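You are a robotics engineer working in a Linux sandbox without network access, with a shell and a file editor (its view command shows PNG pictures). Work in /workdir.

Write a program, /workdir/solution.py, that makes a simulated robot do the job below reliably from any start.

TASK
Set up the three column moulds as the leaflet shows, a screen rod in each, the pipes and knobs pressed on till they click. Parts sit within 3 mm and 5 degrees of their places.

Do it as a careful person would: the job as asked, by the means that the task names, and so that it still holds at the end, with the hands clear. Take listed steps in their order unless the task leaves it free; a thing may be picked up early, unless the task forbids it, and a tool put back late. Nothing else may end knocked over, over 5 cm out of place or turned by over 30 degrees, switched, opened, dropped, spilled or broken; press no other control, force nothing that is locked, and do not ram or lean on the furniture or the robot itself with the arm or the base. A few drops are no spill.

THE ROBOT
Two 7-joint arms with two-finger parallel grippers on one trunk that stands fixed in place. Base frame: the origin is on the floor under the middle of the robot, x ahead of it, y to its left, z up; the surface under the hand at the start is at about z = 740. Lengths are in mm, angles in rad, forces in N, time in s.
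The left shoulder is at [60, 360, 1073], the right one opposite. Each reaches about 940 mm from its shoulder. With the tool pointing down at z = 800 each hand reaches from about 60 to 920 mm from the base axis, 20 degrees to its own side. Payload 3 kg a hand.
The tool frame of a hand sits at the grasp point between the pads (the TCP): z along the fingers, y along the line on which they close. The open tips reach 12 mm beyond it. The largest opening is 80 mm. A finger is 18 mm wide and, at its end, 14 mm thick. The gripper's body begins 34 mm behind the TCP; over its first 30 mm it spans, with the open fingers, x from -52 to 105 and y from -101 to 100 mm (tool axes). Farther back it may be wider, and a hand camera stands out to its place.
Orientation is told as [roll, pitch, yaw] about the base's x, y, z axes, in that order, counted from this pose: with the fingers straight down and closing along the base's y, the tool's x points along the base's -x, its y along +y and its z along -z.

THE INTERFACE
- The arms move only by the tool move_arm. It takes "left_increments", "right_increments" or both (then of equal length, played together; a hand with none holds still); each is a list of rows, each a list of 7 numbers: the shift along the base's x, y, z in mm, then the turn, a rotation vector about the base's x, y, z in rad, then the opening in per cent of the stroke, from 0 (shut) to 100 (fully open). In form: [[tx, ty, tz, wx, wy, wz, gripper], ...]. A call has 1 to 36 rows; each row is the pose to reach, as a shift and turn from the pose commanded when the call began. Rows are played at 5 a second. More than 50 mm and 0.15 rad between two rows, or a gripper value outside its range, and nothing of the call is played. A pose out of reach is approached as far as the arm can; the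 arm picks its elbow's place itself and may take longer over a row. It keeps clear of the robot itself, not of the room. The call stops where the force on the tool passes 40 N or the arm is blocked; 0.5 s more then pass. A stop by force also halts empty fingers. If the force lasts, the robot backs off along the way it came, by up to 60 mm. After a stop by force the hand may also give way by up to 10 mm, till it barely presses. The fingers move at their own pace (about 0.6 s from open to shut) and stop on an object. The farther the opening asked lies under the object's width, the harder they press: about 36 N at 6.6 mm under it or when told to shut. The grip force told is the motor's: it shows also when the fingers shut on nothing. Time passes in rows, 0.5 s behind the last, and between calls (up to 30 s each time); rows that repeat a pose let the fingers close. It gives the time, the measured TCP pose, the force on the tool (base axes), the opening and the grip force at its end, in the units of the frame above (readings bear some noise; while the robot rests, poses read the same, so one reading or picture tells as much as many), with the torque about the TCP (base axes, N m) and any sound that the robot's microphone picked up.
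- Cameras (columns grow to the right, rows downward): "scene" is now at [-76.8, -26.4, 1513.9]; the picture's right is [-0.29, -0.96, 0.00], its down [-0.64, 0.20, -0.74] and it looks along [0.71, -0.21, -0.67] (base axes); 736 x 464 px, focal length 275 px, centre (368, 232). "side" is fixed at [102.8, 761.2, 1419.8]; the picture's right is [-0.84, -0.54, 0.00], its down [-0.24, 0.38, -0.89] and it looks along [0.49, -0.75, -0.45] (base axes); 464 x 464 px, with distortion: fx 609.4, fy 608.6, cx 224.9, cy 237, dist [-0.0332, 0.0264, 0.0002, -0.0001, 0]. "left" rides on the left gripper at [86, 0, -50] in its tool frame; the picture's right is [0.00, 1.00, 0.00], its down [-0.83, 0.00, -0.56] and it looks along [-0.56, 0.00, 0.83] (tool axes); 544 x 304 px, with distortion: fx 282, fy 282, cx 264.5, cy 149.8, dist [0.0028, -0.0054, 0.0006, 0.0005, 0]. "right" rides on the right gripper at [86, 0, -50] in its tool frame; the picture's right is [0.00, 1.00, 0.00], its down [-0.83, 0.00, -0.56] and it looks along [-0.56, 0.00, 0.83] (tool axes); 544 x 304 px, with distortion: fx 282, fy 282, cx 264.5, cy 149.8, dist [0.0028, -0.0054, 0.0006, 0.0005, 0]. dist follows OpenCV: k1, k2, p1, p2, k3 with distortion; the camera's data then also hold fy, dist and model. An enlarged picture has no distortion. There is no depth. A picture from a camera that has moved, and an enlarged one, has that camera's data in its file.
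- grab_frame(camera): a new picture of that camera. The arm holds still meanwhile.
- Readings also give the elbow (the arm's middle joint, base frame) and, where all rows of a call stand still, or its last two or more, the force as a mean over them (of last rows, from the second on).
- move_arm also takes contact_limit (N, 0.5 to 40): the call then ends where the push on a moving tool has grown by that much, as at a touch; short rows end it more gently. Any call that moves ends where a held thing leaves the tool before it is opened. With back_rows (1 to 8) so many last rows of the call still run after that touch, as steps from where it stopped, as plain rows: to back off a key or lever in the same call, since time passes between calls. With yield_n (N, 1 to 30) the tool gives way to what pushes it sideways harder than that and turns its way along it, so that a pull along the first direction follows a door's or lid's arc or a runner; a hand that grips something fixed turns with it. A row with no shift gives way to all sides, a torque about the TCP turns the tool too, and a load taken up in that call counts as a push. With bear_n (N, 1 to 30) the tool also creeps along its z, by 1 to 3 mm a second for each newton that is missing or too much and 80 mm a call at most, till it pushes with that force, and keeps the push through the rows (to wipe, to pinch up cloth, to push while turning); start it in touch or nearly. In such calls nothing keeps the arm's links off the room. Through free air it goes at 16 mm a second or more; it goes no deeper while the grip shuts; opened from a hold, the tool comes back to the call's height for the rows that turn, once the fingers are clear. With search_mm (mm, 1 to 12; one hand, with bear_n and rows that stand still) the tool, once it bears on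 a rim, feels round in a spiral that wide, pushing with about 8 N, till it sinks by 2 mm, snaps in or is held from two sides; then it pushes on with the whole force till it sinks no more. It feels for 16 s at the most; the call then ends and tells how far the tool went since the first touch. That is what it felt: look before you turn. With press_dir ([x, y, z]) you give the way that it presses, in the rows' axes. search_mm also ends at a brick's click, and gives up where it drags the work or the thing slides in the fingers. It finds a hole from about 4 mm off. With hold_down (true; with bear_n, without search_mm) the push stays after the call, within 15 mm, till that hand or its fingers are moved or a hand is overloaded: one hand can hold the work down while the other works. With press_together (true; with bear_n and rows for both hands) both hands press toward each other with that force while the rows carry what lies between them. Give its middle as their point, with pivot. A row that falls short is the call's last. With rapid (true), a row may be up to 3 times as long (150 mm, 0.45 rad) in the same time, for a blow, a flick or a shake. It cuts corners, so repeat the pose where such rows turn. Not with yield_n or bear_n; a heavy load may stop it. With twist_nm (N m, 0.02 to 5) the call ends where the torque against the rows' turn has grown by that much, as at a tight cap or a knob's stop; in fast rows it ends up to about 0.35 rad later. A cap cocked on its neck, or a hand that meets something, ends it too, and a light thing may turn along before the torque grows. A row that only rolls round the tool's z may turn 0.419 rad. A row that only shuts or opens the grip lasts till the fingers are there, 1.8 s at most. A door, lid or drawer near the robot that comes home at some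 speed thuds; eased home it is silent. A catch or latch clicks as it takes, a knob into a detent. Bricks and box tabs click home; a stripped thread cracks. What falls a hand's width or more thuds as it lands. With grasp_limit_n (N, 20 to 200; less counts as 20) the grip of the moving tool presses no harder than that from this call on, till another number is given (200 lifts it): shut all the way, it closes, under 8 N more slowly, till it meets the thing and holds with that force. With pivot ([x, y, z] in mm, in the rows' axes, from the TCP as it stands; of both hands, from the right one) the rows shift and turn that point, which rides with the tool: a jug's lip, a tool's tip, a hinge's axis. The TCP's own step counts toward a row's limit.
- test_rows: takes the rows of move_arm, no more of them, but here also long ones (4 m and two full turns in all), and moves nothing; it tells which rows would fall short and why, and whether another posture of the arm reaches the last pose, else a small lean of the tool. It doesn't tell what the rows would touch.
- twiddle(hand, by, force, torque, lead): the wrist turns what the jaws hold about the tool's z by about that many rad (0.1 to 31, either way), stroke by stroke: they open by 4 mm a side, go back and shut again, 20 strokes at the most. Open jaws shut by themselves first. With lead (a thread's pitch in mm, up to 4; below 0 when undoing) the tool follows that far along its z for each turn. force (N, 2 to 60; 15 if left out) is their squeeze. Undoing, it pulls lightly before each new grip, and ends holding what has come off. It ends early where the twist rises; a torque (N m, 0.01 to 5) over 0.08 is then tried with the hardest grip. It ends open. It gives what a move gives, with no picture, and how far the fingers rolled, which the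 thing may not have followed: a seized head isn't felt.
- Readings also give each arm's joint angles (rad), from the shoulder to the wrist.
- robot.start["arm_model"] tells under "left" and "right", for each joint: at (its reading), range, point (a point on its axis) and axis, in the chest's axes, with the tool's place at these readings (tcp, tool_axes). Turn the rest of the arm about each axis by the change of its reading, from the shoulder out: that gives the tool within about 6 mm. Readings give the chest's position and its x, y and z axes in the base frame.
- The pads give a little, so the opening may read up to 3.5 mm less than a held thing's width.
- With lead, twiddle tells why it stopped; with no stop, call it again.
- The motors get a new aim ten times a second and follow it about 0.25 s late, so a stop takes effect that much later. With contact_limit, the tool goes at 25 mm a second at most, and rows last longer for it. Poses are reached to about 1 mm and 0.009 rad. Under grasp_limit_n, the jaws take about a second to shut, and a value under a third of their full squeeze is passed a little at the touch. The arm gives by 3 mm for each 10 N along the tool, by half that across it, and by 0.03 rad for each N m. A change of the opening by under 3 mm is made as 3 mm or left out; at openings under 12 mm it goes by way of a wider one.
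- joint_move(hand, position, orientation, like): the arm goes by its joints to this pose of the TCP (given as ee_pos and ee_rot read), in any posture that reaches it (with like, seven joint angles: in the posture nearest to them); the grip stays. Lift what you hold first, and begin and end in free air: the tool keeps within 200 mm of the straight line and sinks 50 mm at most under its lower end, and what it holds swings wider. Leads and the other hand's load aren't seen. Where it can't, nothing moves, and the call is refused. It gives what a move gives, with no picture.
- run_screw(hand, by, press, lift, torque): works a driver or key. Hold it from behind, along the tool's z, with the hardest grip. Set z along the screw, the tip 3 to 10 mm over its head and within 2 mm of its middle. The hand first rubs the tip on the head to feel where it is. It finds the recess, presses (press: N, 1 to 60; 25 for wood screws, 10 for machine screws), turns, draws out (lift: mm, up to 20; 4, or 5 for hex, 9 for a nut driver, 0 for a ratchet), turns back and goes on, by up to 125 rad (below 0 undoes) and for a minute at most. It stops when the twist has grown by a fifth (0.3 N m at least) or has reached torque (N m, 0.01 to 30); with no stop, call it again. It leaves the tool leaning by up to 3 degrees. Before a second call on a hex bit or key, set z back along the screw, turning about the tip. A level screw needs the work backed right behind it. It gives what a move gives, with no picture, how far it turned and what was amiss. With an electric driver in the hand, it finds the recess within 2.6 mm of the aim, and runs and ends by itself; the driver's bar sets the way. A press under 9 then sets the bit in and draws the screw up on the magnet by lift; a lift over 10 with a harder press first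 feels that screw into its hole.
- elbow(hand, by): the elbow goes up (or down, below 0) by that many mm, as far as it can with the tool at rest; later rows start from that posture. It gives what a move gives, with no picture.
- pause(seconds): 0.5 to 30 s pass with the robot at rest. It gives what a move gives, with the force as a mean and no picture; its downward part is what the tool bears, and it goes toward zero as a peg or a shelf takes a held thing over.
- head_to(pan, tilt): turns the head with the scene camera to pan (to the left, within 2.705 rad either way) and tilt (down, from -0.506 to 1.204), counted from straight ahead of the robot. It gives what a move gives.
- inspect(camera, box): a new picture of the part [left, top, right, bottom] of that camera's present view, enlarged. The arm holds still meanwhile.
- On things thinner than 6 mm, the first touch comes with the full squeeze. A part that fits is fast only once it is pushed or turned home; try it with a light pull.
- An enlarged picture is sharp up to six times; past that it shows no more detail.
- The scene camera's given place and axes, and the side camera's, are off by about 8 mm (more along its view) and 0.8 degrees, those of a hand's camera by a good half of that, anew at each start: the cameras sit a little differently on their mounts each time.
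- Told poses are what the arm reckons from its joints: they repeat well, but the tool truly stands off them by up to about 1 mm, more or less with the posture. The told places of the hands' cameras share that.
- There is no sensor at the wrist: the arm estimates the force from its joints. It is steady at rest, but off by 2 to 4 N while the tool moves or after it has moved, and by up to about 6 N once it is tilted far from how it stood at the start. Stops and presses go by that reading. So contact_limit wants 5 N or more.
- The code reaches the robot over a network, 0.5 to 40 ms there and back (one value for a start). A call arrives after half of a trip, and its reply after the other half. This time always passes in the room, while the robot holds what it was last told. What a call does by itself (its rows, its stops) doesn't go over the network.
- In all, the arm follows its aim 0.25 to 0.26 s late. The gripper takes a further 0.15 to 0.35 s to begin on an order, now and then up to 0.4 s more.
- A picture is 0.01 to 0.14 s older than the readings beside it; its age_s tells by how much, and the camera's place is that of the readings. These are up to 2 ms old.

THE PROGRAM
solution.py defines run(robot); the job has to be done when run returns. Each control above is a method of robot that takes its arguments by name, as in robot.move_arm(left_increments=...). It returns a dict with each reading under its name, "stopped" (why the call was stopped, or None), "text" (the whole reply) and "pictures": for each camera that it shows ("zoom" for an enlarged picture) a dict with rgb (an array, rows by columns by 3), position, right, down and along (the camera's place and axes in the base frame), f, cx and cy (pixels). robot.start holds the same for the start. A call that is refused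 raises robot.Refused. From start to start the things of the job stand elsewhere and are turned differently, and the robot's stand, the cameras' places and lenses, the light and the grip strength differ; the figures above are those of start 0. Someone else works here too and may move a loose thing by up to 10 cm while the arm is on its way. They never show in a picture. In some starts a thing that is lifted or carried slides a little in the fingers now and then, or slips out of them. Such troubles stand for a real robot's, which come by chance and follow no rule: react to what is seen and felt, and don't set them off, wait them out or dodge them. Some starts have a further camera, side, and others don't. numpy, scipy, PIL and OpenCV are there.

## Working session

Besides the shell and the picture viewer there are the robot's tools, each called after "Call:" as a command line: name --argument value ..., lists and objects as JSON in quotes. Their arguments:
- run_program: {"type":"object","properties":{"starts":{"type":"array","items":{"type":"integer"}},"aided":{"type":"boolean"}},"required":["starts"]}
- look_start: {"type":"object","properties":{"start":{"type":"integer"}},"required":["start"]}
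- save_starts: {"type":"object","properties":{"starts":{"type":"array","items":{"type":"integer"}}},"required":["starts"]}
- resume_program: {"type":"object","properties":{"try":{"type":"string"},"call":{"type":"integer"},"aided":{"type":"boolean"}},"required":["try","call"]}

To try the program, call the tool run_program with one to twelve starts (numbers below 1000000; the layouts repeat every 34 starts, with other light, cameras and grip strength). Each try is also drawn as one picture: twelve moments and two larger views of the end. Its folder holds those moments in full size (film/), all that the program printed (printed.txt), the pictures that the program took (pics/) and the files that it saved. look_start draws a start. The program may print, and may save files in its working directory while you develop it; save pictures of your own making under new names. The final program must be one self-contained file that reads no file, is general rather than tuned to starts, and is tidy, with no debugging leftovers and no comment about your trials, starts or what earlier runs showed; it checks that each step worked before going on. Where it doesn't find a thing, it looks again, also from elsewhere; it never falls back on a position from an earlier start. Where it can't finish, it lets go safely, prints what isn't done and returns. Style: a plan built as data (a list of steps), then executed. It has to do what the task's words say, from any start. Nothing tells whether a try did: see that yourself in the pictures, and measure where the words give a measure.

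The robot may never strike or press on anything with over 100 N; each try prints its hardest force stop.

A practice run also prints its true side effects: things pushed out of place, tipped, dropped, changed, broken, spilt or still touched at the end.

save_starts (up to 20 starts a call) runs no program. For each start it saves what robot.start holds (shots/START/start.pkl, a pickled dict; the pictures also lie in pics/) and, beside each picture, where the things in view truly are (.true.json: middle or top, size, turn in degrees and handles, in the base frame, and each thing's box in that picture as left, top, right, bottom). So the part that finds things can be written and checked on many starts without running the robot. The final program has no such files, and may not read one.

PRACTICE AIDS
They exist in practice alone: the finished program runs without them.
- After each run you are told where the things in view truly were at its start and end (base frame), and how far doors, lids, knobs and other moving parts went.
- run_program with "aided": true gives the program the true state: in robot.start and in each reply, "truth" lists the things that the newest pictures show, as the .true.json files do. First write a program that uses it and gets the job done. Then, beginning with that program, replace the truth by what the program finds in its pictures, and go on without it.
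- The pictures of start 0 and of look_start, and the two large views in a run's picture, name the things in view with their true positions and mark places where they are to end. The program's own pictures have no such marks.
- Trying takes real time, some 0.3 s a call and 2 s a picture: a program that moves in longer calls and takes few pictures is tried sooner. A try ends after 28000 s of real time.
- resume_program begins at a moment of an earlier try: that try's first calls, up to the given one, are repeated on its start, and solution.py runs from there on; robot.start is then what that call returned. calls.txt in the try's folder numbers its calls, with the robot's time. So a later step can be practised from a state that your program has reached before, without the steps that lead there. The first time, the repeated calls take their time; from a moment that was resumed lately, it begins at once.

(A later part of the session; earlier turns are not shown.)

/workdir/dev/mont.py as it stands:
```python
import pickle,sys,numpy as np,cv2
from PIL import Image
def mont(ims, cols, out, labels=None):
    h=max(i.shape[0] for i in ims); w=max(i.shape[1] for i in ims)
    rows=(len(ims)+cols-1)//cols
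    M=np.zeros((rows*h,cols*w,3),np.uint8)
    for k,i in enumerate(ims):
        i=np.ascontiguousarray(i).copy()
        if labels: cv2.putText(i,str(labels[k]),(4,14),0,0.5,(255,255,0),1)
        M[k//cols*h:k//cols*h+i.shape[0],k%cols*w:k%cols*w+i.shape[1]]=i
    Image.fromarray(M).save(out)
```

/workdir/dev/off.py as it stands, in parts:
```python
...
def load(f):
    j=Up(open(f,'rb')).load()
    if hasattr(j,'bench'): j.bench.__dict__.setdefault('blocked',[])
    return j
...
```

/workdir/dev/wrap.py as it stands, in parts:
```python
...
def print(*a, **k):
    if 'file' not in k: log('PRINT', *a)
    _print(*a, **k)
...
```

View /tmp/m.png

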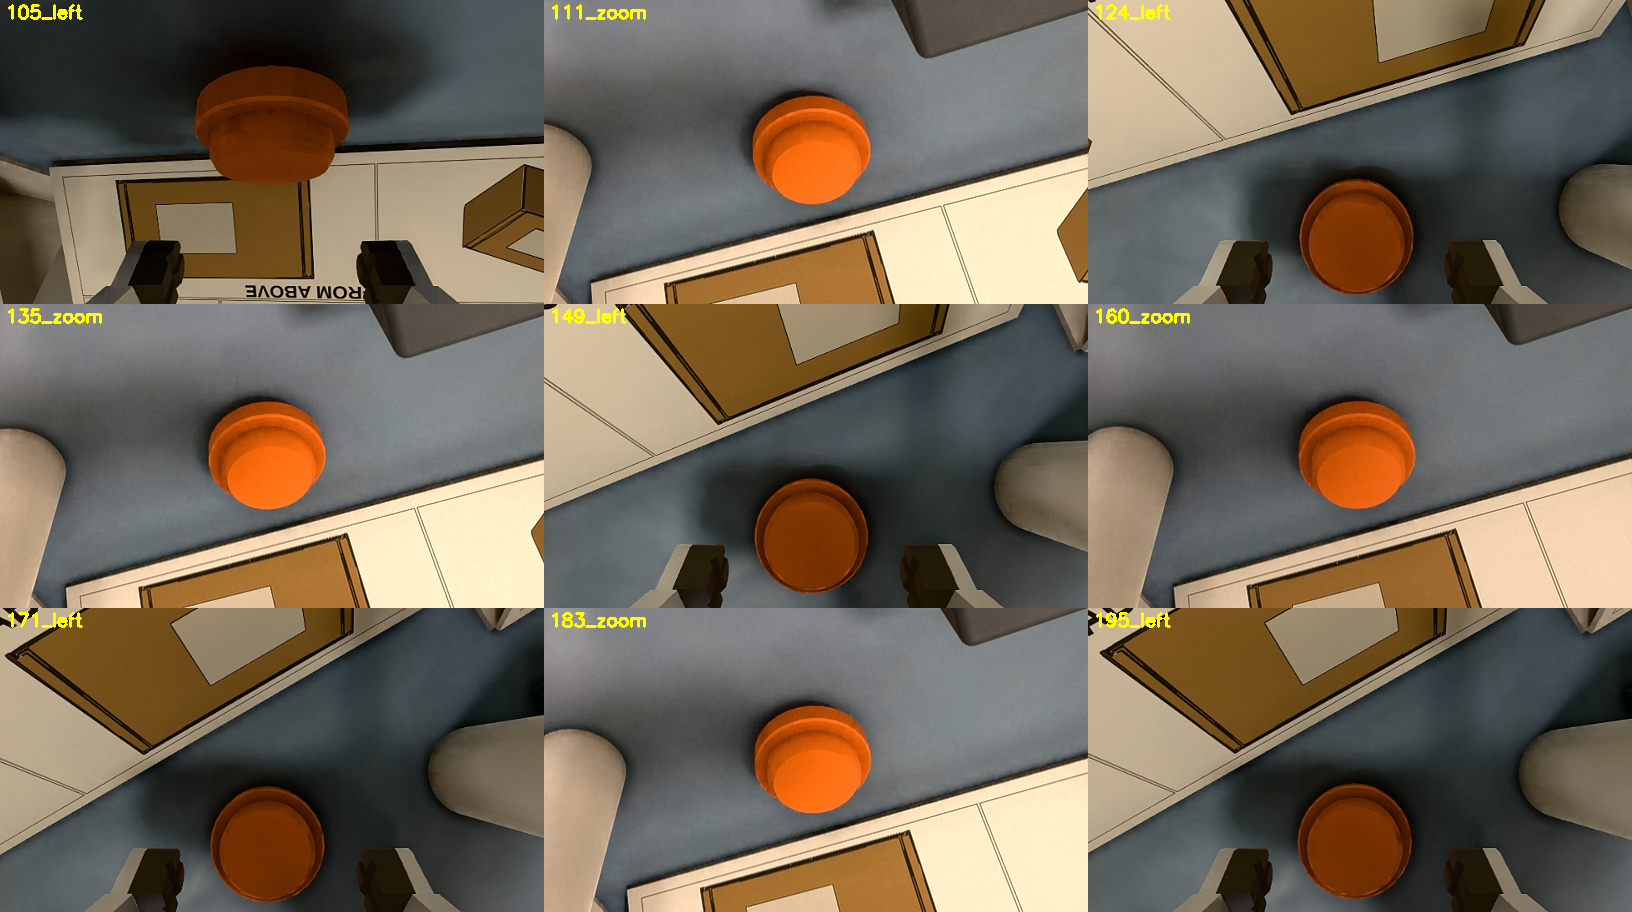

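```bash
cd /workdir && awk '/STEP 2 /,/STEP 3 /' runs/060_start320/log.txt | cut -c1-200; grep -h "fetch left bung" runs/05[27]_*/log.txt | cut -c12-100 | sort | head -40
```

```text
  72   114 == STEP 2 bung -80.0
  72   114 fetch left bung [871.69  20.65] lean 0.60 hold 44 0.0 [600.   8.] cost 158
  74   121    UNTWIST right [-0.63 -0.3   0.34  2.35  0.11  1.08 -0.36] > [-0.29 -0.28  0.02  2.35  0.01  1.07 -0.27] tool moved [ 0.6 -0.7  0. ]
  78   126 left cam [0.43 1.27 1.33] [  6. -10.   5.]
  80   129    sight [0. 0.] 0.06 0.43 true[869.0, 22.0, 757.0] tilt 0 d=[ 2.69 -1.35  0.  ]
  82   134    sight [0. 0.] 0.57 0.20 true[869.0, 22.0, 757.0] tilt 0 d=[ 2.69 -1.35  0.  ]
  82   134 PRINT Trying again, as a part is not where it was.
  82   134    missing ['bung'] focus [871.6   20.9  812.87]
  85   142    suspects bung ['[872.28  21.14 757.  ] 0 (1.00 0.94)'] cpu 1
  91   149    identify bung True [871.31  20.77 757.  ] tilt 0 head 0 rate 0.95 3 true[869.0, 22.0, 757.0] tilt 0 d=[ 2.31 -1.23  0.  ] cpu 3
  91   149    still missing [] adopted 0
  91   149 fetch left bung [871.31  20.77] lean 0.60 hold 44 0.0 [600. -16.] cost 171
  95   165    sight [-1.87  1.07] 1.00 1.00 true[869.0, 22.0, 757.0] tilt 0 d=[ 0.43 -0.16  0.  ]
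  97   170    sight [-0.28 -0.4 ] 1.00 1.00 true[869.0, 22.0, 757.0] tilt 0 d=[ 0.16 -0.56  0.  ]
  99   173    lower True F [ 2.  -0.6 -0.1] tcp [869.2   20.9  779.17] w 62.1
 100   175    held [-0.45  0.    0.16] [ 2. -2. -3.] w 42.9 grip 40.3 q [ 0.23  1.43  0.35  0.75 -0.67  0.43 -2.75] bend 0.36
 102   183    inhand [ 2.79 -2.59  2.04] [-80. -35.   6.] 0.57 0.84 true[600.0, -16.0, 792.0] tilt 1 d=[ 2.25 -0.98  1.68]
 105   187    lower False F [-1.1  1.1  0.4] tcp [598.7  -16.1  780.17] w 42.9
 105   187    let go F [-1.1  1.1  0.4] tcp [598.7  -16.1  780.17] w 42.9 bend 1.68 q [ 0.74  1.21 -0.06  0.88 -0.24  1.67 -0.43]
 107   190 fetch right bung [600. -16.] lean 0.32 hold 44 0.0 final cost 32
 109   196    UNTWIST left [ 0.24 -0.53 -0.37  2.48 -0.2   1.16 -0.01] > [-0.21 -0.49  0.03  2.49  0.02  1.14 -0.19] tool moved [-0.1 -1.1  0.2]
 111   200    sight [-0.06  0.85] 0.95 0.95 true[597.0, -14.0, 757.0] tilt 0 d=[ 2.94 -1.15  0.  ]
 113   202    sight [-0.6   0.32] 1.00 1.00 true[597.0, -14.0, 757.0] tilt 0 d=[ 2.34 -0.83  0.  ]
 115   205    lower True F [-0.5 -1.3  0. ] tcp [599.2 -14.7 778.8] w 62.1
 116   206    held [0.28 0.18 0.62] [ 4. -4. -3.] w 42.3 grip 41.0 q [ 0.22  0.76  0.4   1.85 -1.    0.66  1.89] bend 0.39
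 118   212    inhand [-0.22  0.21  0.8 ] [3. 1. 2.] 0.60 0.99 true[825.0, -389.0, 801.0] tilt 0 d=[ 1.42 -1.41  0.8 ]
 118   212    aim [-0.27 -0.17  0.44] ['0.45 0.95']
 122   217    lined F [-0.6 -0.8  0.6] foot [-0.22 -0.05 12.66] tilt 3 w 42.3
 123   218    lower True F [-1.1 -1.5  1.9] foot [0.56 0.52 0.16] tilt 1 w 42.3
 123   218    let go F [-1.1 -1.5  1.9] foot [0.56 0.52 0.16] tilt 1 w 42.3 bend 0.55 q [-0.21  1.    0.26  1.35 -0.71  0.67  1.23]
 126   222    seat [0.27 0.61 0.38] [2. 0. 0.] 0.99 1.00 true[825.0, -389.0, 765.0] tilt 0 d=[ 1.66 -1.59  0.38]
 126   222 == STEP 3 pipe 80.0
fetch left bung [744.39 -13.84] lean 0.00 hold 44 0.0 [600.  32.] cost 96
fetch left bung [745.96   2.65] lean 0.17 hold 44 0.0 [600.  32.] cost 90
fetch left bung [836.3   18.15] lean 0.32 hold 44 0.0 [600.   8.] cost 141
fetch left bung [836.84  -3.56] lean 0.47 hold 44 0.0 [600.   8.] cost 168
fetch left bung [837.44  15.61] lean 0.32 hold 44 0.0 [ 600. -160.] cost 152
fetch left bung [855.53  -9.94] lean 0.60 hold 44 2 [ 600. -184.] cost 170
fetch left bung [860.21  -6.33] lean 0.60 hold 44 0.0 [600.   8.] cost 182
fetch left bung [865.75 -14.76] lean 0.67 hold 44 0.0 [ 600. -160.] cost 166
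fetch left bung [866.37 -14.34] lean 0.67 hold 44 0.0 [ 624. -160.] cost 166
fetch left bung [868.31  17.39] lean 0.60 hold 44 0.0 [600. -16.] cost 200
fetch left bung [868.9   22.34] lean 0.60 hold 44 0.0 [600. -40.] cost 163
fetch left bung [869.05  18.88] lean 0.67 hold 44 2 [ 600. -184.] cost 193
fetch left bung [869.23  -7.05] lean 0.67 hold 44 0.0 [816. -40.] cost 160
fetch left bung [871.09  -3.37] lean 0.67 hold 44 0.0 [816. -40.] cost 164
fetch left bung [874.11  -1.4 ] lean 0.67 hold 44 2 [600.   8.] cost 185
fetch left bung [883.3   32.18] lean 0.67 hold 44 0.0 [696. -40.] cost 183
fetch left bung [884.67  36.27] lean 0.67 hold 44 0.0 [600. -16.] cost 182
fetch left bung [885.29  37.25] lean 0.67 hold 44 0.0 [600. -16.] cost 192
```

```bash
cd /workdir && cat > solution.py <<'E'
def run(robot):
    s = robot.start
    for k in ("left_ee_pos", "left_ee_rot", "left_gripper_width", "left_gripper_force", "left_force"):
        print(k, s[k])
    r = robot.grab_frame(camera="left")
    print([t for t in r["truth"] if "bung" in t["name"]])
E
python - <<'E'
import json,glob,os
import numpy as np
d='runs/059_start336/'
fs=sorted(glob.glob(d+'pics/*.json'))
for f in fs[10:60]:
    n=os.path.basename(f); j=json.load(open(f)); print(n[:-5],np.round(j['position']).astype(int),np.round(j['along'][2],2),end=' | ')
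E
sed -n '25,150p' runs/059_start336/calls.txt | awk '{printf "%s:%s:%s ", $1,$2,substr($4,1,1)}'
```

```text
019_right [ 494 -582 1110] -0.83 | 022_right [ 494 -322 1110] -0.83 | 024_right [ 495  -62 1110] -0.83 | 027_right [ 545  118 1100] -0.83 | 029_right [ 635  -92 1100] -0.83 | 032_right [599 -86 946] -0.72 | 034_right [600 -85 846] -0.72 | 037_right [ 495  -62 1110] -0.83 | 039_zoom [492  97 990] -0.83 | 042_zoom [521 -25 990] -0.83 | 044_zoom [629 -89 991] -0.83 | 047_right [571  12 933] -0.61 | 049_right [572  12 833] -0.61 | 056_zoom [ 757 -300  844] -0.61 | 065_zoom [ 757 -298  933] -0.61 | 068_right [740 -99 960] -0.83 | 070_right [739 -99 861] -0.83 | 077_zoom [ 751 -354  870] -0.83 | 086_zoom [ 750 -353  961] -0.83 | 090_left [ 520  106 1100] -0.83 | 092_left [ 640  119 1050] -0.83 | 095_left [891 -19 997] -0.99 | 097_left [890 -19 897] -0.99 | 107_right [ 636  -93 1100] -0.83 | 109_zoom [679  57 991] -0.83 | 112_zoom [700 -60 991] -0.83 | 114_zoom [ 776 -150  990] -0.83 | 119_left [747  34 918] -0.48 | 122_left [748  33 819] -0.48 | 128_zoom [613  58 820] -0.48 | 138_right [522  19 933] -0.61 | 140_right [523  19 832] -0.61 | 146_zoom [ 756 -321  843] -0.61 | 156_zoom [ 757 -320  934] -0.61 | 158_right [ 594 -139  960] -0.83 | 160_right [ 591 -130  936] -0.83 | 166_zoom [ 772 -299  964] -0.83 | 182_zoom [ 771 -300  961] -0.82 | 184_right [ 536 -210  960] -0.83 | 186_right [ 535 -208  936] -0.83 | 192_zoom [ 781 -385  962] -0.82 | 207_zoom [ 781 -386  961] -0.82 | 209_right [ 785 -121  919] -0.49 | 211_right [ 786 -126  894] -0.49 | 217_zoom [ 765 -470  922] -0.48 | 232_zoom [ 766 -468  918] -0.47 | 234_right [ 636 -276  960] -0.83 | 236_right [ 636 -277  836] -0.83 | 242_zoom [ 578 -168  837] -0.83 | 249_right [ 715 -235  960] -0.83 | 25:45.3:m 26:45.3:g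 27:47.3:m 28:47.3:g 29:51.7:m 30:51.7:g 31:55.1:m 32:55.1:i 33:57.2:m 34:57.2:i 35:59.5:m 36:59.5:i 37:65.4:m 38:65.4:g 39:67.5:m 40:67.5:g 41:68.5:m 42:70.4:m 43:71.9:m 44:77.4:m 45:77.4:i 46:78.6:m 47:79.5:m 48:80.5:m 49:81.4:m 50:82.7:m 51:84.6:m 52:86.9:m 53:86.9:i 54:90.4:m 55:90.4:g 56:92.4:m 57:92.4:g 58:93.3:m 59:95.2:m 60:97.2:m 61:103.1:m 62:103.1:i 63:104.3:m 64:105.2:m 65:106.1:m 66:107.0:m 67:108.1:m 68:109.4:m 69:111.7:m 70:111.8:i 71:119.3:m 72:122.0:m 73:122.0:g 74:123.8:m 75:123.8:g 76:128.6:m 77:128.6:g 78:130.7:m 79:130.7:g 80:131.6:m 81:133.5:m 82:135.0:m 83:136.4:m 84:141.7:m 85:144.0:m 86:146.9:m 87:146.9:g 88:149.3:m 89:149.3:i 90:152.2:m 91:152.2:i 92:154.3:m 93:154.3:i 94:164.5:m 95:165.8:j 96:169.5:m 97:169.5:g 98:174.3:m 99:174.3:g 100:175.2:m 101:177.2:m 102:179.2:m 103:185.5:m 104:185.5:i 105:186.6:m 106:188.1:m 107:188.8:m 108:190.1:m 109:192.4:m 110:197.3:m 111:199.3:j 112:202.4:m 113:202.4:g 114:204.7:m 115:204.7:g 116:205.6:m 117:207.5:m 118:209.6:m 119:215.5:m 120:215.5:i 121:216.7:m 122:217.6:m 123:218.5:m 124:219.4:m 125:220.8:m 126:221.5:m 127:223.0:m 128:225.3:m 129:225.3:i 130:228.4:m 131:228.4:g 132:229.7:m 133:229.7:g 134:230.6:m 135:233.1:m 136:235.1:m 137:239.7:m 138:239.7:i 139:241.3:m 140:242.2:m 141:243.2:m 142:244.1:m 143:245.6:m 144:246.6:m 145:247.5:m 146:248.4:m 147:249.3:m 148:250.2:m 149:251.3:m 150:252.2:m 
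```

Call:
resume_program --try "058_start320" --call 104 --aided true

```text
start 320: the program ran to its end; ended at 189 s after 1 calls; force stops 0; side effects: column bung2 is still touched; picture: runs/061_start320/film.png
truly, at the start (base frame, mm): foot bung middle [604.0, -1.0, 757.0], turned -91.0 degrees; flower screen rod middle [634.0, -522.0, 811.0], turned -98.0 degrees; guide lid middle [615.0, -607.0, 750.0], turned -64.0 degrees; foot bung middle [714.0, -24.0, 757.0], turned -82.0 degrees; flower screen rod middle [735.0, -520.0, 811.0], turned -90.0 degrees; guide lid middle [735.0, -603.0, 750.0], turned -114.0 degrees; foot bung middle [869.0, 22.0, 757.0], turned -63.0 degrees; flower screen rod middle [820.0, -483.0, 811.0], turned -113.0 degrees; guide lid middle [824.0, -630.0, 750.0], turned -68.0 degrees; pipe yoke middle [703.0, -337.0, 745.0], turned -101.0 degrees; mould pipe middle [601.0, -150.0, 795.0], turned 6.0 degrees; pull knob middle [611.0, -229.0, 751.0], turned -12.0 degrees; mould pipe middle [692.0, -127.0, 795.0], turned -5.0 degrees; pull knob middle [582.0, -314.0, 751.0], turned -7.0 degrees; mould pipe middle [840.0, -114.0, 795.0], turned 6.0 degrees; pull knob middle [595.0, -437.0, 751.0], turned -25.0 degrees
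truly, at the end (base frame, mm): foot bung middle [825.0, -229.0, 765.0], turned -83.0 degrees; flower screen rod middle [634.0, -522.0, 811.0], turned -98.0 degrees; guide lid middle [615.0, -607.0, 750.0], turned -64.0 degrees; foot bung middle [825.0, -310.0, 765.0], turned -83.0 degrees; flower screen rod middle [735.0, -520.0, 811.0], turned -90.0 degrees; guide lid middle [735.0, -603.0, 750.0], turned -114.0 degrees; foot bung middle [869.0, 20.0, 757.0], turned -63.0 degrees; flower screen rod middle [820.0, -483.0, 811.0], turned -113.0 degrees; guide lid middle [824.0, -630.0, 750.0], turned -68.0 degrees; pipe yoke middle [703.0, -337.0, 745.0], turned -101.0 degrees; mould pipe middle [601.0, -150.0, 795.0], turned 6.0 degrees; pull knob middle [611.0, -229.0, 751.0], turned -12.0 degrees; mould pipe middle [692.0, -127.0, 795.0], turned -5.0 degrees; pull knob middle [582.0, -314.0, 751.0], turned -7.0 degrees; mould pipe middle [840.0, -114.0, 795.0], turned 6.0 degrees; pull knob middle [595.0, -437.0, 751.0], turned -25.0 degrees
left_ee_pos [869.0, 20.1, 778.8]
left_ee_rot [0.007, 0.599, 2.85]
left_gripper_width 42.6
left_gripper_force 40.2
left_force [1.4, 0.0, -1.2]
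[{'name': 'foot bung', 'centre': [825.0, -229.0, 765.0], 'size': [56.0, 56.0, 34.0], 'yaw': -83.0, 'tilt': 0, 'foot_top_z': [748.0, 782.0]}, {'name': 'foot bung', 'centre': [825.0, -310.0, 765.0], 'size': [56.0, 56.0, 34.0], 'yaw': -83.0, 'tilt': 0, 'foot_top_z': [748.0, 782.0]}, {'name': 'foot bung', 'centre': [869.0, 20.0, 757.0], 'size': [56.0, 56.0, 34.0], 'yaw': -63.0, 'tilt': 0, 'foot_top_z': [740.0, 774.0]}]
```

```bash
cd /workdir && cp final_058.py solution.py && python - <<'E'
L=[l.split() for l in open('runs/059_start336/calls.txt')]
t=0;o=[]
for n,s,_,k in L:
    s=float(s)
    if k in('move_arm','joint_move'): o.append('%.1f'%(s-t))
    else: o.append('[%s%s]'%(k[0],n))
    t=s
print(' '.join(o))
E
```

```text
2.5 1.7 1.9 [g4] 2.1 [i6] 3.9 [i8] 2.9 [i10] 2.9 [i12] 3.0 [g14] 1.6 [g16] 2.0 [g18] 2.7 [g20] 2.5 [g22] 2.7 [g24] 12.8 [g26] 2.0 [g28] 4.4 [g30] 3.4 [i32] 2.1 [i34] 2.3 [i36] 5.9 [g38] 2.1 [g40] 1.0 1.9 1.5 5.5 [i45] 1.2 0.9 1.0 0.9 1.3 1.9 2.3 [i53] 3.5 [g55] 2.0 [g57] 0.9 1.9 2.0 5.9 [i62] 1.2 0.9 0.9 0.9 1.1 1.3 2.3 [i70] 7.5 2.7 [g73] 1.8 [g75] 4.8 [g77] 2.1 [g79] 0.9 1.9 1.5 1.4 5.3 2.3 2.9 [g87] 2.4 [i89] 2.9 [i91] 2.1 [i93] 10.2 1.3 3.7 [g97] 4.8 [g99] 0.9 2.0 2.0 6.3 [i104] 1.1 1.5 0.7 1.3 2.3 4.9 2.0 3.1 [g113] 2.3 [g115] 0.9 1.9 2.1 5.9 [i120] 1.2 0.9 0.9 0.9 1.4 0.7 1.5 2.3 [i129] 3.1 [g131] 1.3 [g133] 0.9 2.5 2.0 4.6 [i138] 1.6 0.9 1.0 0.9 1.5 1.0 0.9 0.9 0.9 0.9 1.1 0.9 1.4 1.3 [i153] 2.0 [g155] 1.3 [g157] 1.0 2.7 2.0 4.9 [i162] 1.6 0.9 0.9 0.9 1.5 1.1 0.9 0.9 0.9 0.9 0.9 1.3 1.3 [i176] 2.3 [g178] 1.1 [g180] 0.9 2.5 1.5 5.3 [i185] 1.7 1.0 0.9 0.9 1.6 1.0 0.9 0.9 0.9 0.9 0.9 2.0 1.3 [i199] 2.9 [g201] 2.2 [g203] 1.0 1.9 1.5 4.7 [i208] 1.1 1.2 1.0 1.1 2.5 3.4 [g215] 2.2 [g217] 1.0 1.9 2.0 3.5 [i222] 1.2 1.0 0.9 0.9 6.1 2.1 1.5 1.6 [i231] 3.9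 [g233] 1.2 2.9 1.5 4.6 [i238] 2.0 0.9 1.1 0.9 4.7 1.3 1.5 [i246] 2.9 [g248] 1.1 2.9 1.5 4.3 [i253] 2.0 1.0 0.9 0.9 4.7 1.3 1.5 [i261] 3.9 [g263] 1.0 2.9 1.5 5.2 [i268] 2.0 0.9 0.9 0.9 4.7 1.5 1.5 [i276] 2.8 [g278] 2.2 [g280] 0.9 1.9 1.5 5.1 [i285] 1.2 0.9 0.9 0.9 2.9 1.3 1.1 [i293] 3.6 [g295] 2.2 [g297] 0.9 1.9 2.0 4.5 [i302] 1.2 0.9 0.9 0.9 2.9 1.6 1.1 [i310] 3.5 [g312] 2.1 [g314] 1.0 1.9 1.5 4.2 [i319] 1.2 0.9 1.0 0.9 3.2 0.7 1.9 1.1 [i328] 4.7 [g330] 2.2 [g332] 0.9 2.3 1.5 4.4 [i337] 1.3 0.9 0.9 0.9 1.3 0.9 0.9 1.0 0.9 1.3 1.3 [i349] 2.8 [g351] 2.2 [g353] 0.9 2.3 1.5 4.4 [i358] 1.3 0.9 0.9 0.9 1.3 1.0 0.9 0.9 0.9 1.5 1.3 [i370] 2.0 [g372] 2.1 [g374] 0.9 2.4 1.5 3.5 [i379] 1.3 0.9 0.9 1.0 1.8 0.7 0.9 0.9 0.9 0.9 1.5 1.4 [i392] 2.3 1.9
```

```bash
cd /workdir && cat > solution.py <<'E'
def run(robot):
    print(robot.start["text"])
E
```

```text
(no output)
```

Call:
resume_program --try "059_start336" --call 196 --aided true

```text
start 336: the program ran to its end; ended at 308 s after 0 calls; force stops 0; side effects: column pipe2 is still touched; picture: runs/062_start336/film.png
truly, at the start (base frame, mm): foot bung middle [609.0, 8.0, 757.0], turned -113.0 degrees; flower screen rod middle [605.0, -437.0, 811.0], turned -82.0 degrees; guide lid middle [638.0, -661.0, 750.0], turned -102.0 degrees; foot bung middle [738.0, -12.0, 757.0], turned -91.0 degrees; flower screen rod middle [705.0, -541.0, 811.0], turned -99.0 degrees; guide lid middle [742.0, -614.0, 750.0], turned -83.0 degrees; foot bung middle [842.0, 5.0, 757.0], turned -84.0 degrees; flower screen rod middle [816.0, -488.0, 811.0], turned -60.0 degrees; guide lid middle [820.0, -608.0, 750.0], turned -96.0 degrees; pipe yoke middle [729.0, -297.0, 745.0], turned -78.0 degrees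; mould pipe middle [616.0, -175.0, 795.0], turned 1.0 degrees; pull knob middle [615.0, -262.0, 751.0], turned 20.0 degrees; mould pipe middle [674.0, -105.0, 795.0], turned -18.0 degrees; pull knob middle [620.0, -316.0, 751.0], turned 27.0 degrees; mould pipe middle [875.0, -81.0, 795.0], turned 28.0 degrees; pull knob middle [617.0, -365.0, 751.0], turned 11.0 degrees
truly, at the end (base frame, mm): foot bung middle [825.0, -231.0, 765.0], turned -108.0 degrees; flower screen rod middle [605.0, -437.0, 811.0], turned -82.0 degrees; guide lid middle [638.0, -661.0, 750.0], turned -102.0 degrees; foot bung middle [825.0, -311.0, 765.0], turned -153.0 degrees; flower screen rod middle [705.0, -541.0, 811.0], turned -99.0 degrees; guide lid middle [742.0, -614.0, 750.0], turned -83.0 degrees; foot bung middle [826.0, -389.0, 765.0], turned -169.0 degrees; flower screen rod middle [816.0, -488.0, 811.0], turned -60.0 degrees; guide lid middle [820.0, -608.0, 750.0], turned -96.0 degrees; pipe yoke middle [729.0, -297.0, 745.0], turned -78.0 degrees; mould pipe middle [825.0, -311.0, 825.0], turned 44.0 degrees; pull knob middle [615.0, -262.0, 751.0], turned 20.0 degrees; mould pipe middle [825.0, -231.0, 825.0], turned 16.0 degrees; pull knob middle [620.0, -316.0, 751.0], turned 27.0 degrees; mould pipe middle [826.0, -389.0, 825.0], turned 50.0 degrees; pull knob middle [617.0, -365.0, 751.0], turned 11.0 degrees
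t: 308.2
left_ee_pos: [449.3, 429.0, 1099.8]
left_ee_rot: [0.0, -0.002, 0.0]
left_force: [-1.4, -0.4, 0.2]
left_ft_torque: [0.07, -0.07, -0.06]
left_gripper_width: 61.9
left_gripper_force: 0.0
left_joint angles: [-0.206, -0.492, 0.028, 2.489, 0.014, 1.143, -0.188]
left_elbow: [-15.0, 342.1, 1390.0]
right_ee_pos: [826.5, -387.9, 868.7]
right_ee_rot: [0.0, -0.494, 0.92]
right_force: [-1.3, 0.6, 4.9]
right_ft_torque: [-0.16, -0.29, 0.05]
right_gripper_width: 49.0
right_gripper_force: 26.8
right_joint angles: [-0.731, 1.058, 0.843, 1.461, -0.415, 0.653, -0.906]
right_elbow: [326.0, -516.3, 1180.0]
right joints allow a turn about the tool's z of: [3.491, -2.967]
chest position: [-0.1, 0.0, 1072.9]
chest axes: [[1.0, 0.0, 0.0001], [0.0, 1.0, -0.0001], [-0.0001, 0.0001, 1.0]]
head pan, tilt: [-0.244, 0.747]
```

Call:
resume_program --try "059_start336" --call 384 --aided true

```text
start 336: the program ran to its end; ended at 564 s after 0 calls; force stops 7, the hardest at 46 N; side effects: none; picture: runs/063_start336/film.png
truly, at the start (base frame, mm): foot bung middle [609.0, 8.0, 757.0], turned -113.0 degrees; flower screen rod middle [605.0, -437.0, 811.0], turned -82.0 degrees; guide lid middle [638.0, -661.0, 750.0], turned -102.0 degrees; foot bung middle [738.0, -12.0, 757.0], turned -91.0 degrees; flower screen rod middle [705.0, -541.0, 811.0], turned -99.0 degrees; guide lid middle [742.0, -614.0, 750.0], turned -83.0 degrees; foot bung middle [842.0, 5.0, 757.0], turned -84.0 degrees; flower screen rod middle [816.0, -488.0, 811.0], turned -60.0 degrees; guide lid middle [820.0, -608.0, 750.0], turned -96.0 degrees; pipe yoke middle [729.0, -297.0, 745.0], turned -78.0 degrees; mould pipe middle [616.0, -175.0, 795.0], turned 1.0 degrees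; pull knob middle [615.0, -262.0, 751.0], turned 20.0 degrees; mould pipe middle [674.0, -105.0, 795.0], turned -18.0 degrees; pull knob middle [620.0, -316.0, 751.0], turned 27.0 degrees; mould pipe middle [875.0, -81.0, 795.0], turned 28.0 degrees; pull knob middle [617.0, -365.0, 751.0], turned 11.0 degrees
truly, at the end (base frame, mm): foot bung middle [825.0, -231.0, 765.0], turned -108.0 degrees; flower screen rod middle [605.0, -437.0, 811.0], turned -82.0 degrees; guide lid middle [638.0, -661.0, 750.0], turned -102.0 degrees; foot bung middle [825.0, -311.0, 765.0], turned -153.0 degrees; flower screen rod middle [705.0, -541.0, 811.0], turned -99.0 degrees; guide lid middle [742.0, -614.0, 750.0], turned -83.0 degrees; foot bung middle [826.0, -389.0, 765.0], turned -169.0 degrees; flower screen rod middle [816.0, -488.0, 811.0], turned -60.0 degrees; guide lid middle [820.0, -608.0, 750.0], turned -96.0 degrees; pipe yoke middle [723.0, -296.0, 745.0], turned -69.0 degrees; mould pipe middle [825.0, -311.0, 825.0], turned 44.0 degrees; pull knob middle [615.0, -262.0, 751.0], turned 20.0 degrees; mould pipe middle [825.0, -231.0, 825.0], turned 16.0 degrees; pull knob middle [620.0, -316.0, 751.0], turned 27.0 degrees; mould pipe middle [826.0, -389.0, 825.0], turned 50.0 degrees; pull knob middle [617.0, -365.0, 751.0], turned 11.0 degrees
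t: 563.8
left_ee_pos: [449.4, 429.3, 1099.6]
left_ee_rot: [0.002, -0.002, 0.0]
left_force: [-0.4, 0.5, -0.1]
left_ft_torque: [-0.05, 0.09, 0.01]
left_gripper_width: 61.9
left_gripper_force: 0.0
left_joint angles: [-0.204, -0.492, 0.026, 2.489, 0.012, 1.143, -0.187]
left_elbow: [-14.0, 342.1, 1391.0]
right_ee_pos: [553.4, -690.5, 1036.6]
right_ee_rot: [0.174, 0.023, 1.508]
right_force: [-0.5, -1.2, 1.3]
right_ft_torque: [0.03, -0.08, 0.16]
right_gripper_width: 0.0
right_gripper_force: 0.0
right_joint angles: [-0.649, 0.25, 0.098, 1.806, -0.133, 1.234, -2.005]
right_elbow: [190.0, -449.3, 1359.0]
right joints allow a turn about the tool's z of: [4.189, -1.571]
chest position: [0.0, -0.1, 1072.9]
chest axes: [[1.0, 0.0, 0.0], [0.0, 1.0, 0.0], [0.0, 0.0, 1.0]]
head pan, tilt: [-0.244, 0.747]
stops so far: 7, the hardest at 46 N
```

```bash
cd /workdir && cp final_058.py solution.py && md5sum solution.py runs/058_start318/solution.py runs/059_start339/solution.py && grep -n "print(" solution.py
```

```text
a316fc6519642d5bf082548f02050992  solution.py
a316fc6519642d5bf082548f02050992  runs/058_start318/solution.py
a316fc6519642d5bf082548f02050992  runs/059_start339/solution.py
1793:                print(f"Trying again, as {trouble}.")
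1818:        print(f"Giving up, as {reason}.")
1822:            print(f"Not done: the {step.shape.name} at {step.y:+.0f} mm along the base.")
```

Call:
run_program --starts '[340,343,346,349]'

```text
start 340: the program ran to its end; ended at 523 s after 343 calls; force stops 0; side effects: none; picture: runs/064_start340/film.png
truly, at the start (base frame, mm): foot bung middle [619.0, 35.0, 757.0], turned -112.0 degrees; flower screen rod middle [631.0, -514.0, 811.0], turned -110.0 degrees; guide lid middle [641.0, -611.0, 750.0], turned -61.0 degrees; foot bung middle [737.0, -23.0, 757.0], turned -91.0 degrees; flower screen rod middle [727.0, -518.0, 811.0], turned -84.0 degrees; guide lid middle [754.0, -614.0, 750.0], turned -88.0 degrees; foot bung middle [885.0, 38.0, 757.0], turned -83.0 degrees; flower screen rod middle [814.0, -512.0, 811.0], turned -106.0 degrees; guide lid middle [830.0, -626.0, 750.0], turned -91.0 degrees; pipe yoke middle [692.0, -325.0, 745.0], turned -85.0 degrees; mould pipe middle [641.0, -87.0, 795.0], turned 27.0 degrees; pull knob middle [608.0, -211.0, 751.0], turned 18.0 degrees; mould pipe middle [727.0, -110.0, 795.0], turned 2.0 degrees; pull knob middle [598.0, -280.0, 751.0], turned -6.0 degrees; mould pipe middle [847.0, -107.0, 795.0], turned 19.0 degrees; pull knob middle [612.0, -373.0, 751.0], turned -5.0 degrees
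truly, at the end (base frame, mm): foot bung middle [825.0, -231.0, 765.0], turned -129.0 degrees; flower screen rod middle [825.0, -231.0, 853.0], turned -89.0 degrees; guide lid middle [825.0, -231.0, 882.0], turned -69.0 degrees; foot bung middle [825.0, -309.0, 765.0], turned -87.0 degrees; flower screen rod middle [825.0, -309.0, 853.0], turned -70.0 degrees; guide lid middle [826.0, -309.0, 882.0], turned -57.0 degrees; foot bung middle [825.0, -390.0, 765.0], turned -162.0 degrees; flower screen rod middle [825.0, -390.0, 853.0], turned -59.0 degrees; guide lid middle [825.0, -390.0, 882.0], turned -108.0 degrees; pipe yoke middle [825.0, -311.0, 835.0], turned -90.0 degrees; mould pipe middle [825.0, -231.0, 825.0], turned 54.0 degrees; pull knob middle [825.0, -309.0, 923.0], turned -14.0 degrees; mould pipe middle [825.0, -309.0, 825.0], turned 45.0 degrees; pull knob middle [825.0, -390.0, 923.0], turned -17.0 degrees; mould pipe middle [825.0, -390.0, 825.0], turned 25.0 degrees; pull knob middle [825.0, -231.0, 923.0], turned 1.0 degrees

start 343: the program ran to its end; ended at 461 s after 274 calls; force stops 0; side effects: column pipe1 on the floor; picture: runs/064_start343/film.png
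truly, at the start (base frame, mm): foot bung middle [621.0, 18.0, 757.0], turned -122.0 degrees; flower screen rod middle [639.0, -537.0, 811.0], turned -75.0 degrees; guide lid middle [637.0, -656.0, 750.0], turned -93.0 degrees; foot bung middle [731.0, -13.0, 757.0], turned -92.0 degrees; flower screen rod middle [635.0, -460.0, 811.0], turned -82.0 degrees; guide lid middle [726.0, -616.0, 750.0], turned -77.0 degrees; foot bung middle [859.0, -7.0, 757.0], turned -108.0 degrees; flower screen rod middle [807.0, -536.0, 811.0], turned -116.0 degrees; guide lid middle [825.0, -623.0, 750.0], turned -81.0 degrees; pipe yoke middle [736.0, -308.0, 745.0], turned -89.0 degrees; mould pipe middle [627.0, -83.0, 795.0], turned -9.0 degrees; pull knob middle [670.0, -193.0, 751.0], turned -5.0 degrees; mould pipe middle [737.0, -108.0, 795.0], turned 27.0 degrees; pull knob middle [591.0, -214.0, 751.0], turned -3.0 degrees; mould pipe middle [840.0, -121.0, 795.0], turned 5.0 degrees; pull knob middle [639.0, -369.0, 751.0], turned -23.0 degrees
truly, at the end (base frame, mm): foot bung middle [826.0, -231.0, 765.0], turned -136.0 degrees; flower screen rod middle [639.0, -537.0, 811.0], turned -75.0 degrees; guide lid middle [637.0, -656.0, 750.0], turned -93.0 degrees; foot bung middle [825.0, -310.0, 765.0], turned -116.0 degrees; flower screen rod middle [635.0, -460.0, 811.0], turned -82.0 degrees; guide lid middle [726.0, -616.0, 750.0], turned -77.0 degrees; foot bung middle [826.0, -389.0, 765.0], turned -70.0 degrees; flower screen rod middle [807.0, -536.0, 811.0], turned -116.0 degrees; guide lid middle [825.0, -623.0, 750.0], turned -81.0 degrees; pipe yoke middle [736.0, -308.0, 745.0], turned -89.0 degrees; mould pipe middle [826.0, -231.0, 825.0], turned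 18.0 degrees; pull knob middle [585.0, -186.0, 751.0], turned -173.0 degrees; mould pipe middle [390.0, 13.0, 25.0], turned 18.0 degrees; pull knob middle [585.0, -220.0, 751.0], turned -1.0 degrees; mould pipe middle [825.0, -310.0, 825.0], turned 10.0 degrees; pull knob middle [639.0, -369.0, 751.0], turned -23.0 degrees
Trying again, as the bung left the fingers.
Trying again, as the pipe left the fingers.
Trying again, as the pipe left the fingers.
Trying again, as no pipe was found within reach.
Giving up, as no pipe was found within reach.
Not done: the pipe at -80 mm along the base.
Not done: the yoke at +0 mm along the base.
Not done: the rod at +80 mm along the base.
Not done: the rod at +0 mm along the base.
Not done: the rod at -80 mm along the base.
Not done: the lid at +80 mm along the base.
Not done: the lid at +0 mm along the base.
Not done: the lid at -80 mm along the base.
Not done: the knob at +80 mm along the base.
Not done: the knob at +0 mm along the base.
Not done: the knob at -80 mm along the base.

start 346: the program ran to its end; ended at 529 s after 320 calls; force stops 0; side effects: none; picture: runs/064_start346/film.png
truly, at the start (base frame, mm): foot bung middle [614.0, 10.0, 757.0], turned -59.0 degrees; flower screen rod middle [637.0, -464.0, 811.0], turned -85.0 degrees; guide lid middle [659.0, -673.0, 750.0], turned -91.0 degrees; foot bung middle [745.0, 3.0, 757.0], turned -105.0 degrees; flower screen rod middle [737.0, -536.0, 811.0], turned -90.0 degrees; guide lid middle [634.0, -588.0, 750.0], turned -83.0 degrees; foot bung middle [866.0, -14.0, 757.0], turned -69.0 degrees; flower screen rod middle [815.0, -489.0, 811.0], turned -116.0 degrees; guide lid middle [814.0, -651.0, 750.0], turned -90.0 degrees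; pipe yoke middle [714.0, -339.0, 745.0], turned -87.0 degrees; mould pipe middle [650.0, -75.0, 795.0], turned 9.0 degrees; pull knob middle [643.0, -233.0, 751.0], turned 32.0 degrees; mould pipe middle [727.0, -111.0, 795.0], turned 2.0 degrees; pull knob middle [630.0, -293.0, 751.0], turned 20.0 degrees; mould pipe middle [860.0, -113.0, 795.0], turned 27.0 degrees; pull knob middle [602.0, -347.0, 751.0], turned -5.0 degrees
truly, at the end (base frame, mm): foot bung middle [826.0, -230.0, 765.0], turned 0.0 degrees; flower screen rod middle [823.0, -309.0, 853.0], turned -70.0 degrees; guide lid middle [824.0, -309.0, 882.0], turned -15.0 degrees; foot bung middle [824.0, -309.0, 765.0], turned 141.0 degrees; flower screen rod middle [825.0, -229.0, 853.0], turned -71.0 degrees; guide lid middle [826.0, -230.0, 882.0], turned -115.0 degrees; foot bung middle [825.0, -389.0, 765.0], turned -137.0 degrees; flower screen rod middle [824.0, -390.0, 853.0], turned 169.0 degrees; guide lid middle [894.0, -682.0, 750.0], turned -83.0 degrees; pipe yoke middle [825.0, -310.0, 835.0], turned -90.0 degrees; mould pipe middle [824.0, -309.0, 825.0], turned 40.0 degrees; pull knob middle [643.0, -233.0, 751.0], turned 32.0 degrees; mould pipe middle [826.0, -230.0, 825.0], turned 46.0 degrees; pull knob middle [630.0, -293.0, 751.0], turned 20.0 degrees; mould pipe middle [825.0, -389.0, 825.0], turned 42.0 degrees; pull knob middle [602.0, -347.0, 751.0], turned -5.0 degrees
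Trying again, as a part is not where it was.
Trying again, as the lid left the fingers.
Trying again, as no lid was found within reach.
Giving up, as no lid was found within reach.
Not done: the lid at -80 mm along the base.
Not done: the knob at +80 mm along the base.
Not done: the knob at +0 mm along the base.
Not done: the knob at -80 mm along the base.

start 349: the program ran to its end; ended at 565 s after 361 calls; force stops 0; side effects: none; picture: runs/064_start349/film.png
truly, at the start (base frame, mm): foot bung middle [627.0, 11.0, 757.0], turned -76.0 degrees; flower screen rod middle [625.0, -507.0, 811.0], turned -83.0 degrees; guide lid middle [642.0, -613.0, 750.0], turned -92.0 degrees; foot bung middle [744.0, -12.0, 757.0], turned -98.0 degrees; flower screen rod middle [708.0, -518.0, 811.0], turned -100.0 degrees; guide lid middle [727.0, -610.0, 750.0], turned -76.0 degrees; foot bung middle [836.0, 18.0, 757.0], turned -111.0 degrees; flower screen rod middle [794.0, -520.0, 811.0], turned -99.0 degrees; guide lid middle [824.0, -603.0, 750.0], turned -92.0 degrees; pipe yoke middle [724.0, -318.0, 745.0], turned -83.0 degrees; mould pipe middle [649.0, -72.0, 795.0], turned 2.0 degrees; pull knob middle [595.0, -235.0, 751.0], turned -5.0 degrees; mould pipe middle [745.0, -106.0, 795.0], turned -5.0 degrees; pull knob middle [641.0, -221.0, 751.0], turned 19.0 degrees; mould pipe middle [816.0, -122.0, 795.0], turned 3.0 degrees; pull knob middle [588.0, -334.0, 751.0], turned -28.0 degrees
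truly, at the end (base frame, mm): foot bung middle [825.0, -231.0, 765.0], turned 46.0 degrees; flower screen rod middle [824.0, -230.0, 853.0], turned -62.0 degrees; guide lid middle [824.0, -311.0, 882.0], turned -94.0 degrees; foot bung middle [825.0, -310.0, 765.0], turned 70.0 degrees; flower screen rod middle [824.0, -310.0, 853.0], turned -76.0 degrees; guide lid middle [824.0, -389.0, 882.0], turned -53.0 degrees; foot bung middle [825.0, -390.0, 765.0], turned 137.0 degrees; flower screen rod middle [824.0, -389.0, 853.0], turned -123.0 degrees; guide lid middle [825.0, -230.0, 882.0], turned -99.0 degrees; pipe yoke middle [825.0, -311.0, 835.0], turned -90.0 degrees; mould pipe middle [825.0, -231.0, 825.0], turned 34.0 degrees; pull knob middle [824.0, -310.0, 923.0], turned -20.0 degrees; mould pipe middle [825.0, -310.0, 825.0], turned 52.0 degrees; pull knob middle [824.0, -230.0, 923.0], turned 11.0 degrees; mould pipe middle [825.0, -390.0, 825.0], turned -14.0 degrees; pull knob middle [824.0, -389.0, 923.0], turned -28.0 degrees
```

View /workdir/runs/064_start346/film.png

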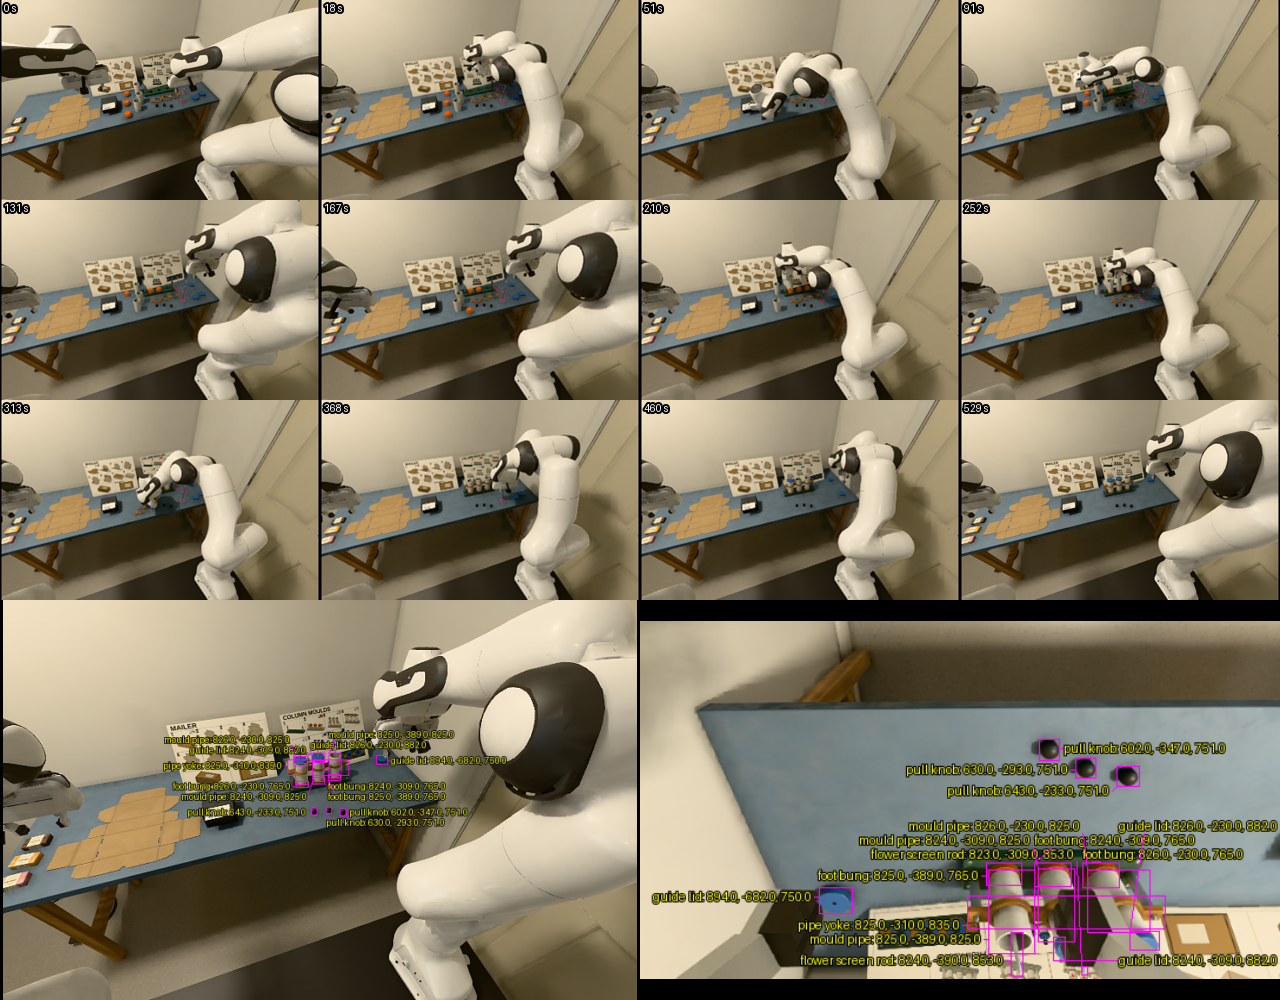

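```bash
cd /workdir && cat > dev/tl.py <<'E'
import sys
L=[l.split() for l in open(sys.argv[1]+'/calls.txt')]
a,b=int(sys.argv[2]),int(sys.argv[3])
import glob,json,os,numpy as np
P=[f for f in sorted(glob.glob(sys.argv[1]+'/pics/*.json')) if not os.path.basename(f).startswith('000')]
t=0;o=[];i=0
for n,s,_,k in L:
    s=float(s); x=None
    if k in('grab_frame','inspect'):
        j=json.load(open(P[i])); x='[%s %s %s]'%(n,os.path.basename(P[i])[:-5],' '.join('%d'%v for v in j['position'])); i+=1
    else: x='%.1f%s'%(s-t,'' if k=='move_arm' else k[0])
    if a<=int(n)<=b: o.append(x)
    t=s
print(' '.join(o))
E
python dev/tl.py runs/064_start346 225 320; cat dev/off.py | head -30
```

```text
4.8 1.5 1.6 [228 259_zoom 737 -323 1005] 3.6 [230 262_right 795 -572 960] 1.1 3.0 1.7 5.4 [235 267_zoom 739 -391 1093] 2.0 1.0 0.9 1.0 4.7 1.5 1.6 [243 276_zoom 738 -390 1005] 3.2 [245 278_right 724 -612 933] 2.2 [247 280_right 725 -612 819] 3.0 [249 282_right 662 -567 1090] 3.3 [251 284_zoom 787 -521 989] 2.2 [253 286_zoom 724 -616 990] 2.2 [255 288_zoom 725 -686 990] 4.1 [257 291_right 598 -678 933] 2.3 [259 293_right 599 -678 818] 1.0 1.9 2.1 5.0 [264 298_zoom 749 -288 996] 1.2 1.0 0.9 0.9 3.0 1.3 1.1 [272 306_zoom 748 -289 945] 4.1 [274 309_right 609 -715 986] 2.2 [276 311_right 608 -716 873] 1.0 1.9 2.0 1.5 2.6 [282 317_right 493 -588 1110] 3.4 [284 319_zoom 613 -516 990] 2.1 [286 321_zoom 516 -598 990] 2.1 [288 323_zoom 506 -689 990] 4.4 [290 325_right 592 -607 946] 2.2 [292 328_right 592 -607 832] 0.9 2.0 1.5 5.0 [297 333_zoom 752 -367 1008] 1.2 0.9 1.0 0.9 3.0 1.3 1.1 [305 341_zoom 750 -366 960] 4.1 [307 343_right 695 -71 1080] 2.0 [309 345_right 625 -280 1060] 3.3 [311 348_right 624 -256 1060] 2.5 [313 350_right 678 -607 1080] 2.1 [315 352_right 398 -648 1090] 2.1 [317 354_right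 398 -368 1090] 2.3 [319 356_right 398 -68 1090] 5.1
import sys,pickle,time,glob,io; sys.path.insert(0,'dev')
from mont import mont
for _f in sorted(glob.glob('src/[a-y]_*.py')): exec(compile(open(_f).read(),_f,'exec'))
np.set_printoptions(precision=2,suppress=True,linewidth=160)
SH={s.name:s for s in [*KIT,BASE]}; _Job=Job
class Up(pickle.Unpickler):
    def persistent_load(s,n): return None if n=='robot' else globals()[n[6:]] if n.startswith('class ') else SH[n]
def load(f):
    j=Up(open(f,'rb')).load()
    if hasattr(j,'bench'): j.bench.__dict__.setdefault('blocked',[])
    return j
def view(f):
    rgb,d,things,ld,held,truth=load(f); v=View.__new__(View); v.__dict__.update(d); v.rgb=np.float32(rgb)
    v.things,v.load,v.held,v.truth=things,ld,held,truth; return v
def draw(v,things,others=None,window=0.6,k=1):
    im=cv2.resize(np.uint8(v.rgb),None,fx=k,fy=k,interpolation=cv2.INTER_CUBIC)
    for t in things:
        e,_=v.edges(t,window,v.cover([o for o in (things if others is None else others) if o is not t]))
        if e is None: continue
        for u,w,g in zip(v.project(e.points),e.weights,e.gaps):
            cv2.circle(im,tuple(np.int32(((u+.5)*k-.5)*16)),10,(0,255,255) if w>.3 and abs(g)<window else (255,0,0),-1,cv2.LINE_AA,4)
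    return cv2.rotate(im,cv2.ROTATE_180)
def six(p): return '%s %s'%(place_of(p),(turn_of(p)*1000).round())
import json
from PIL import Image
MOUNT=shift(*CAMERA_PLACE)@spin(y=-0.596)@spin(z=np.pi/2)
def told(f):
    p=json.load(open(f)); ax=np.column_stack([p[n] for n in ('right','down','along')])
    return p,shift(*p['position'])@spin(*turn_of(ax))@inv(MOUNT)
def pic(f,camera,opening=80):
```

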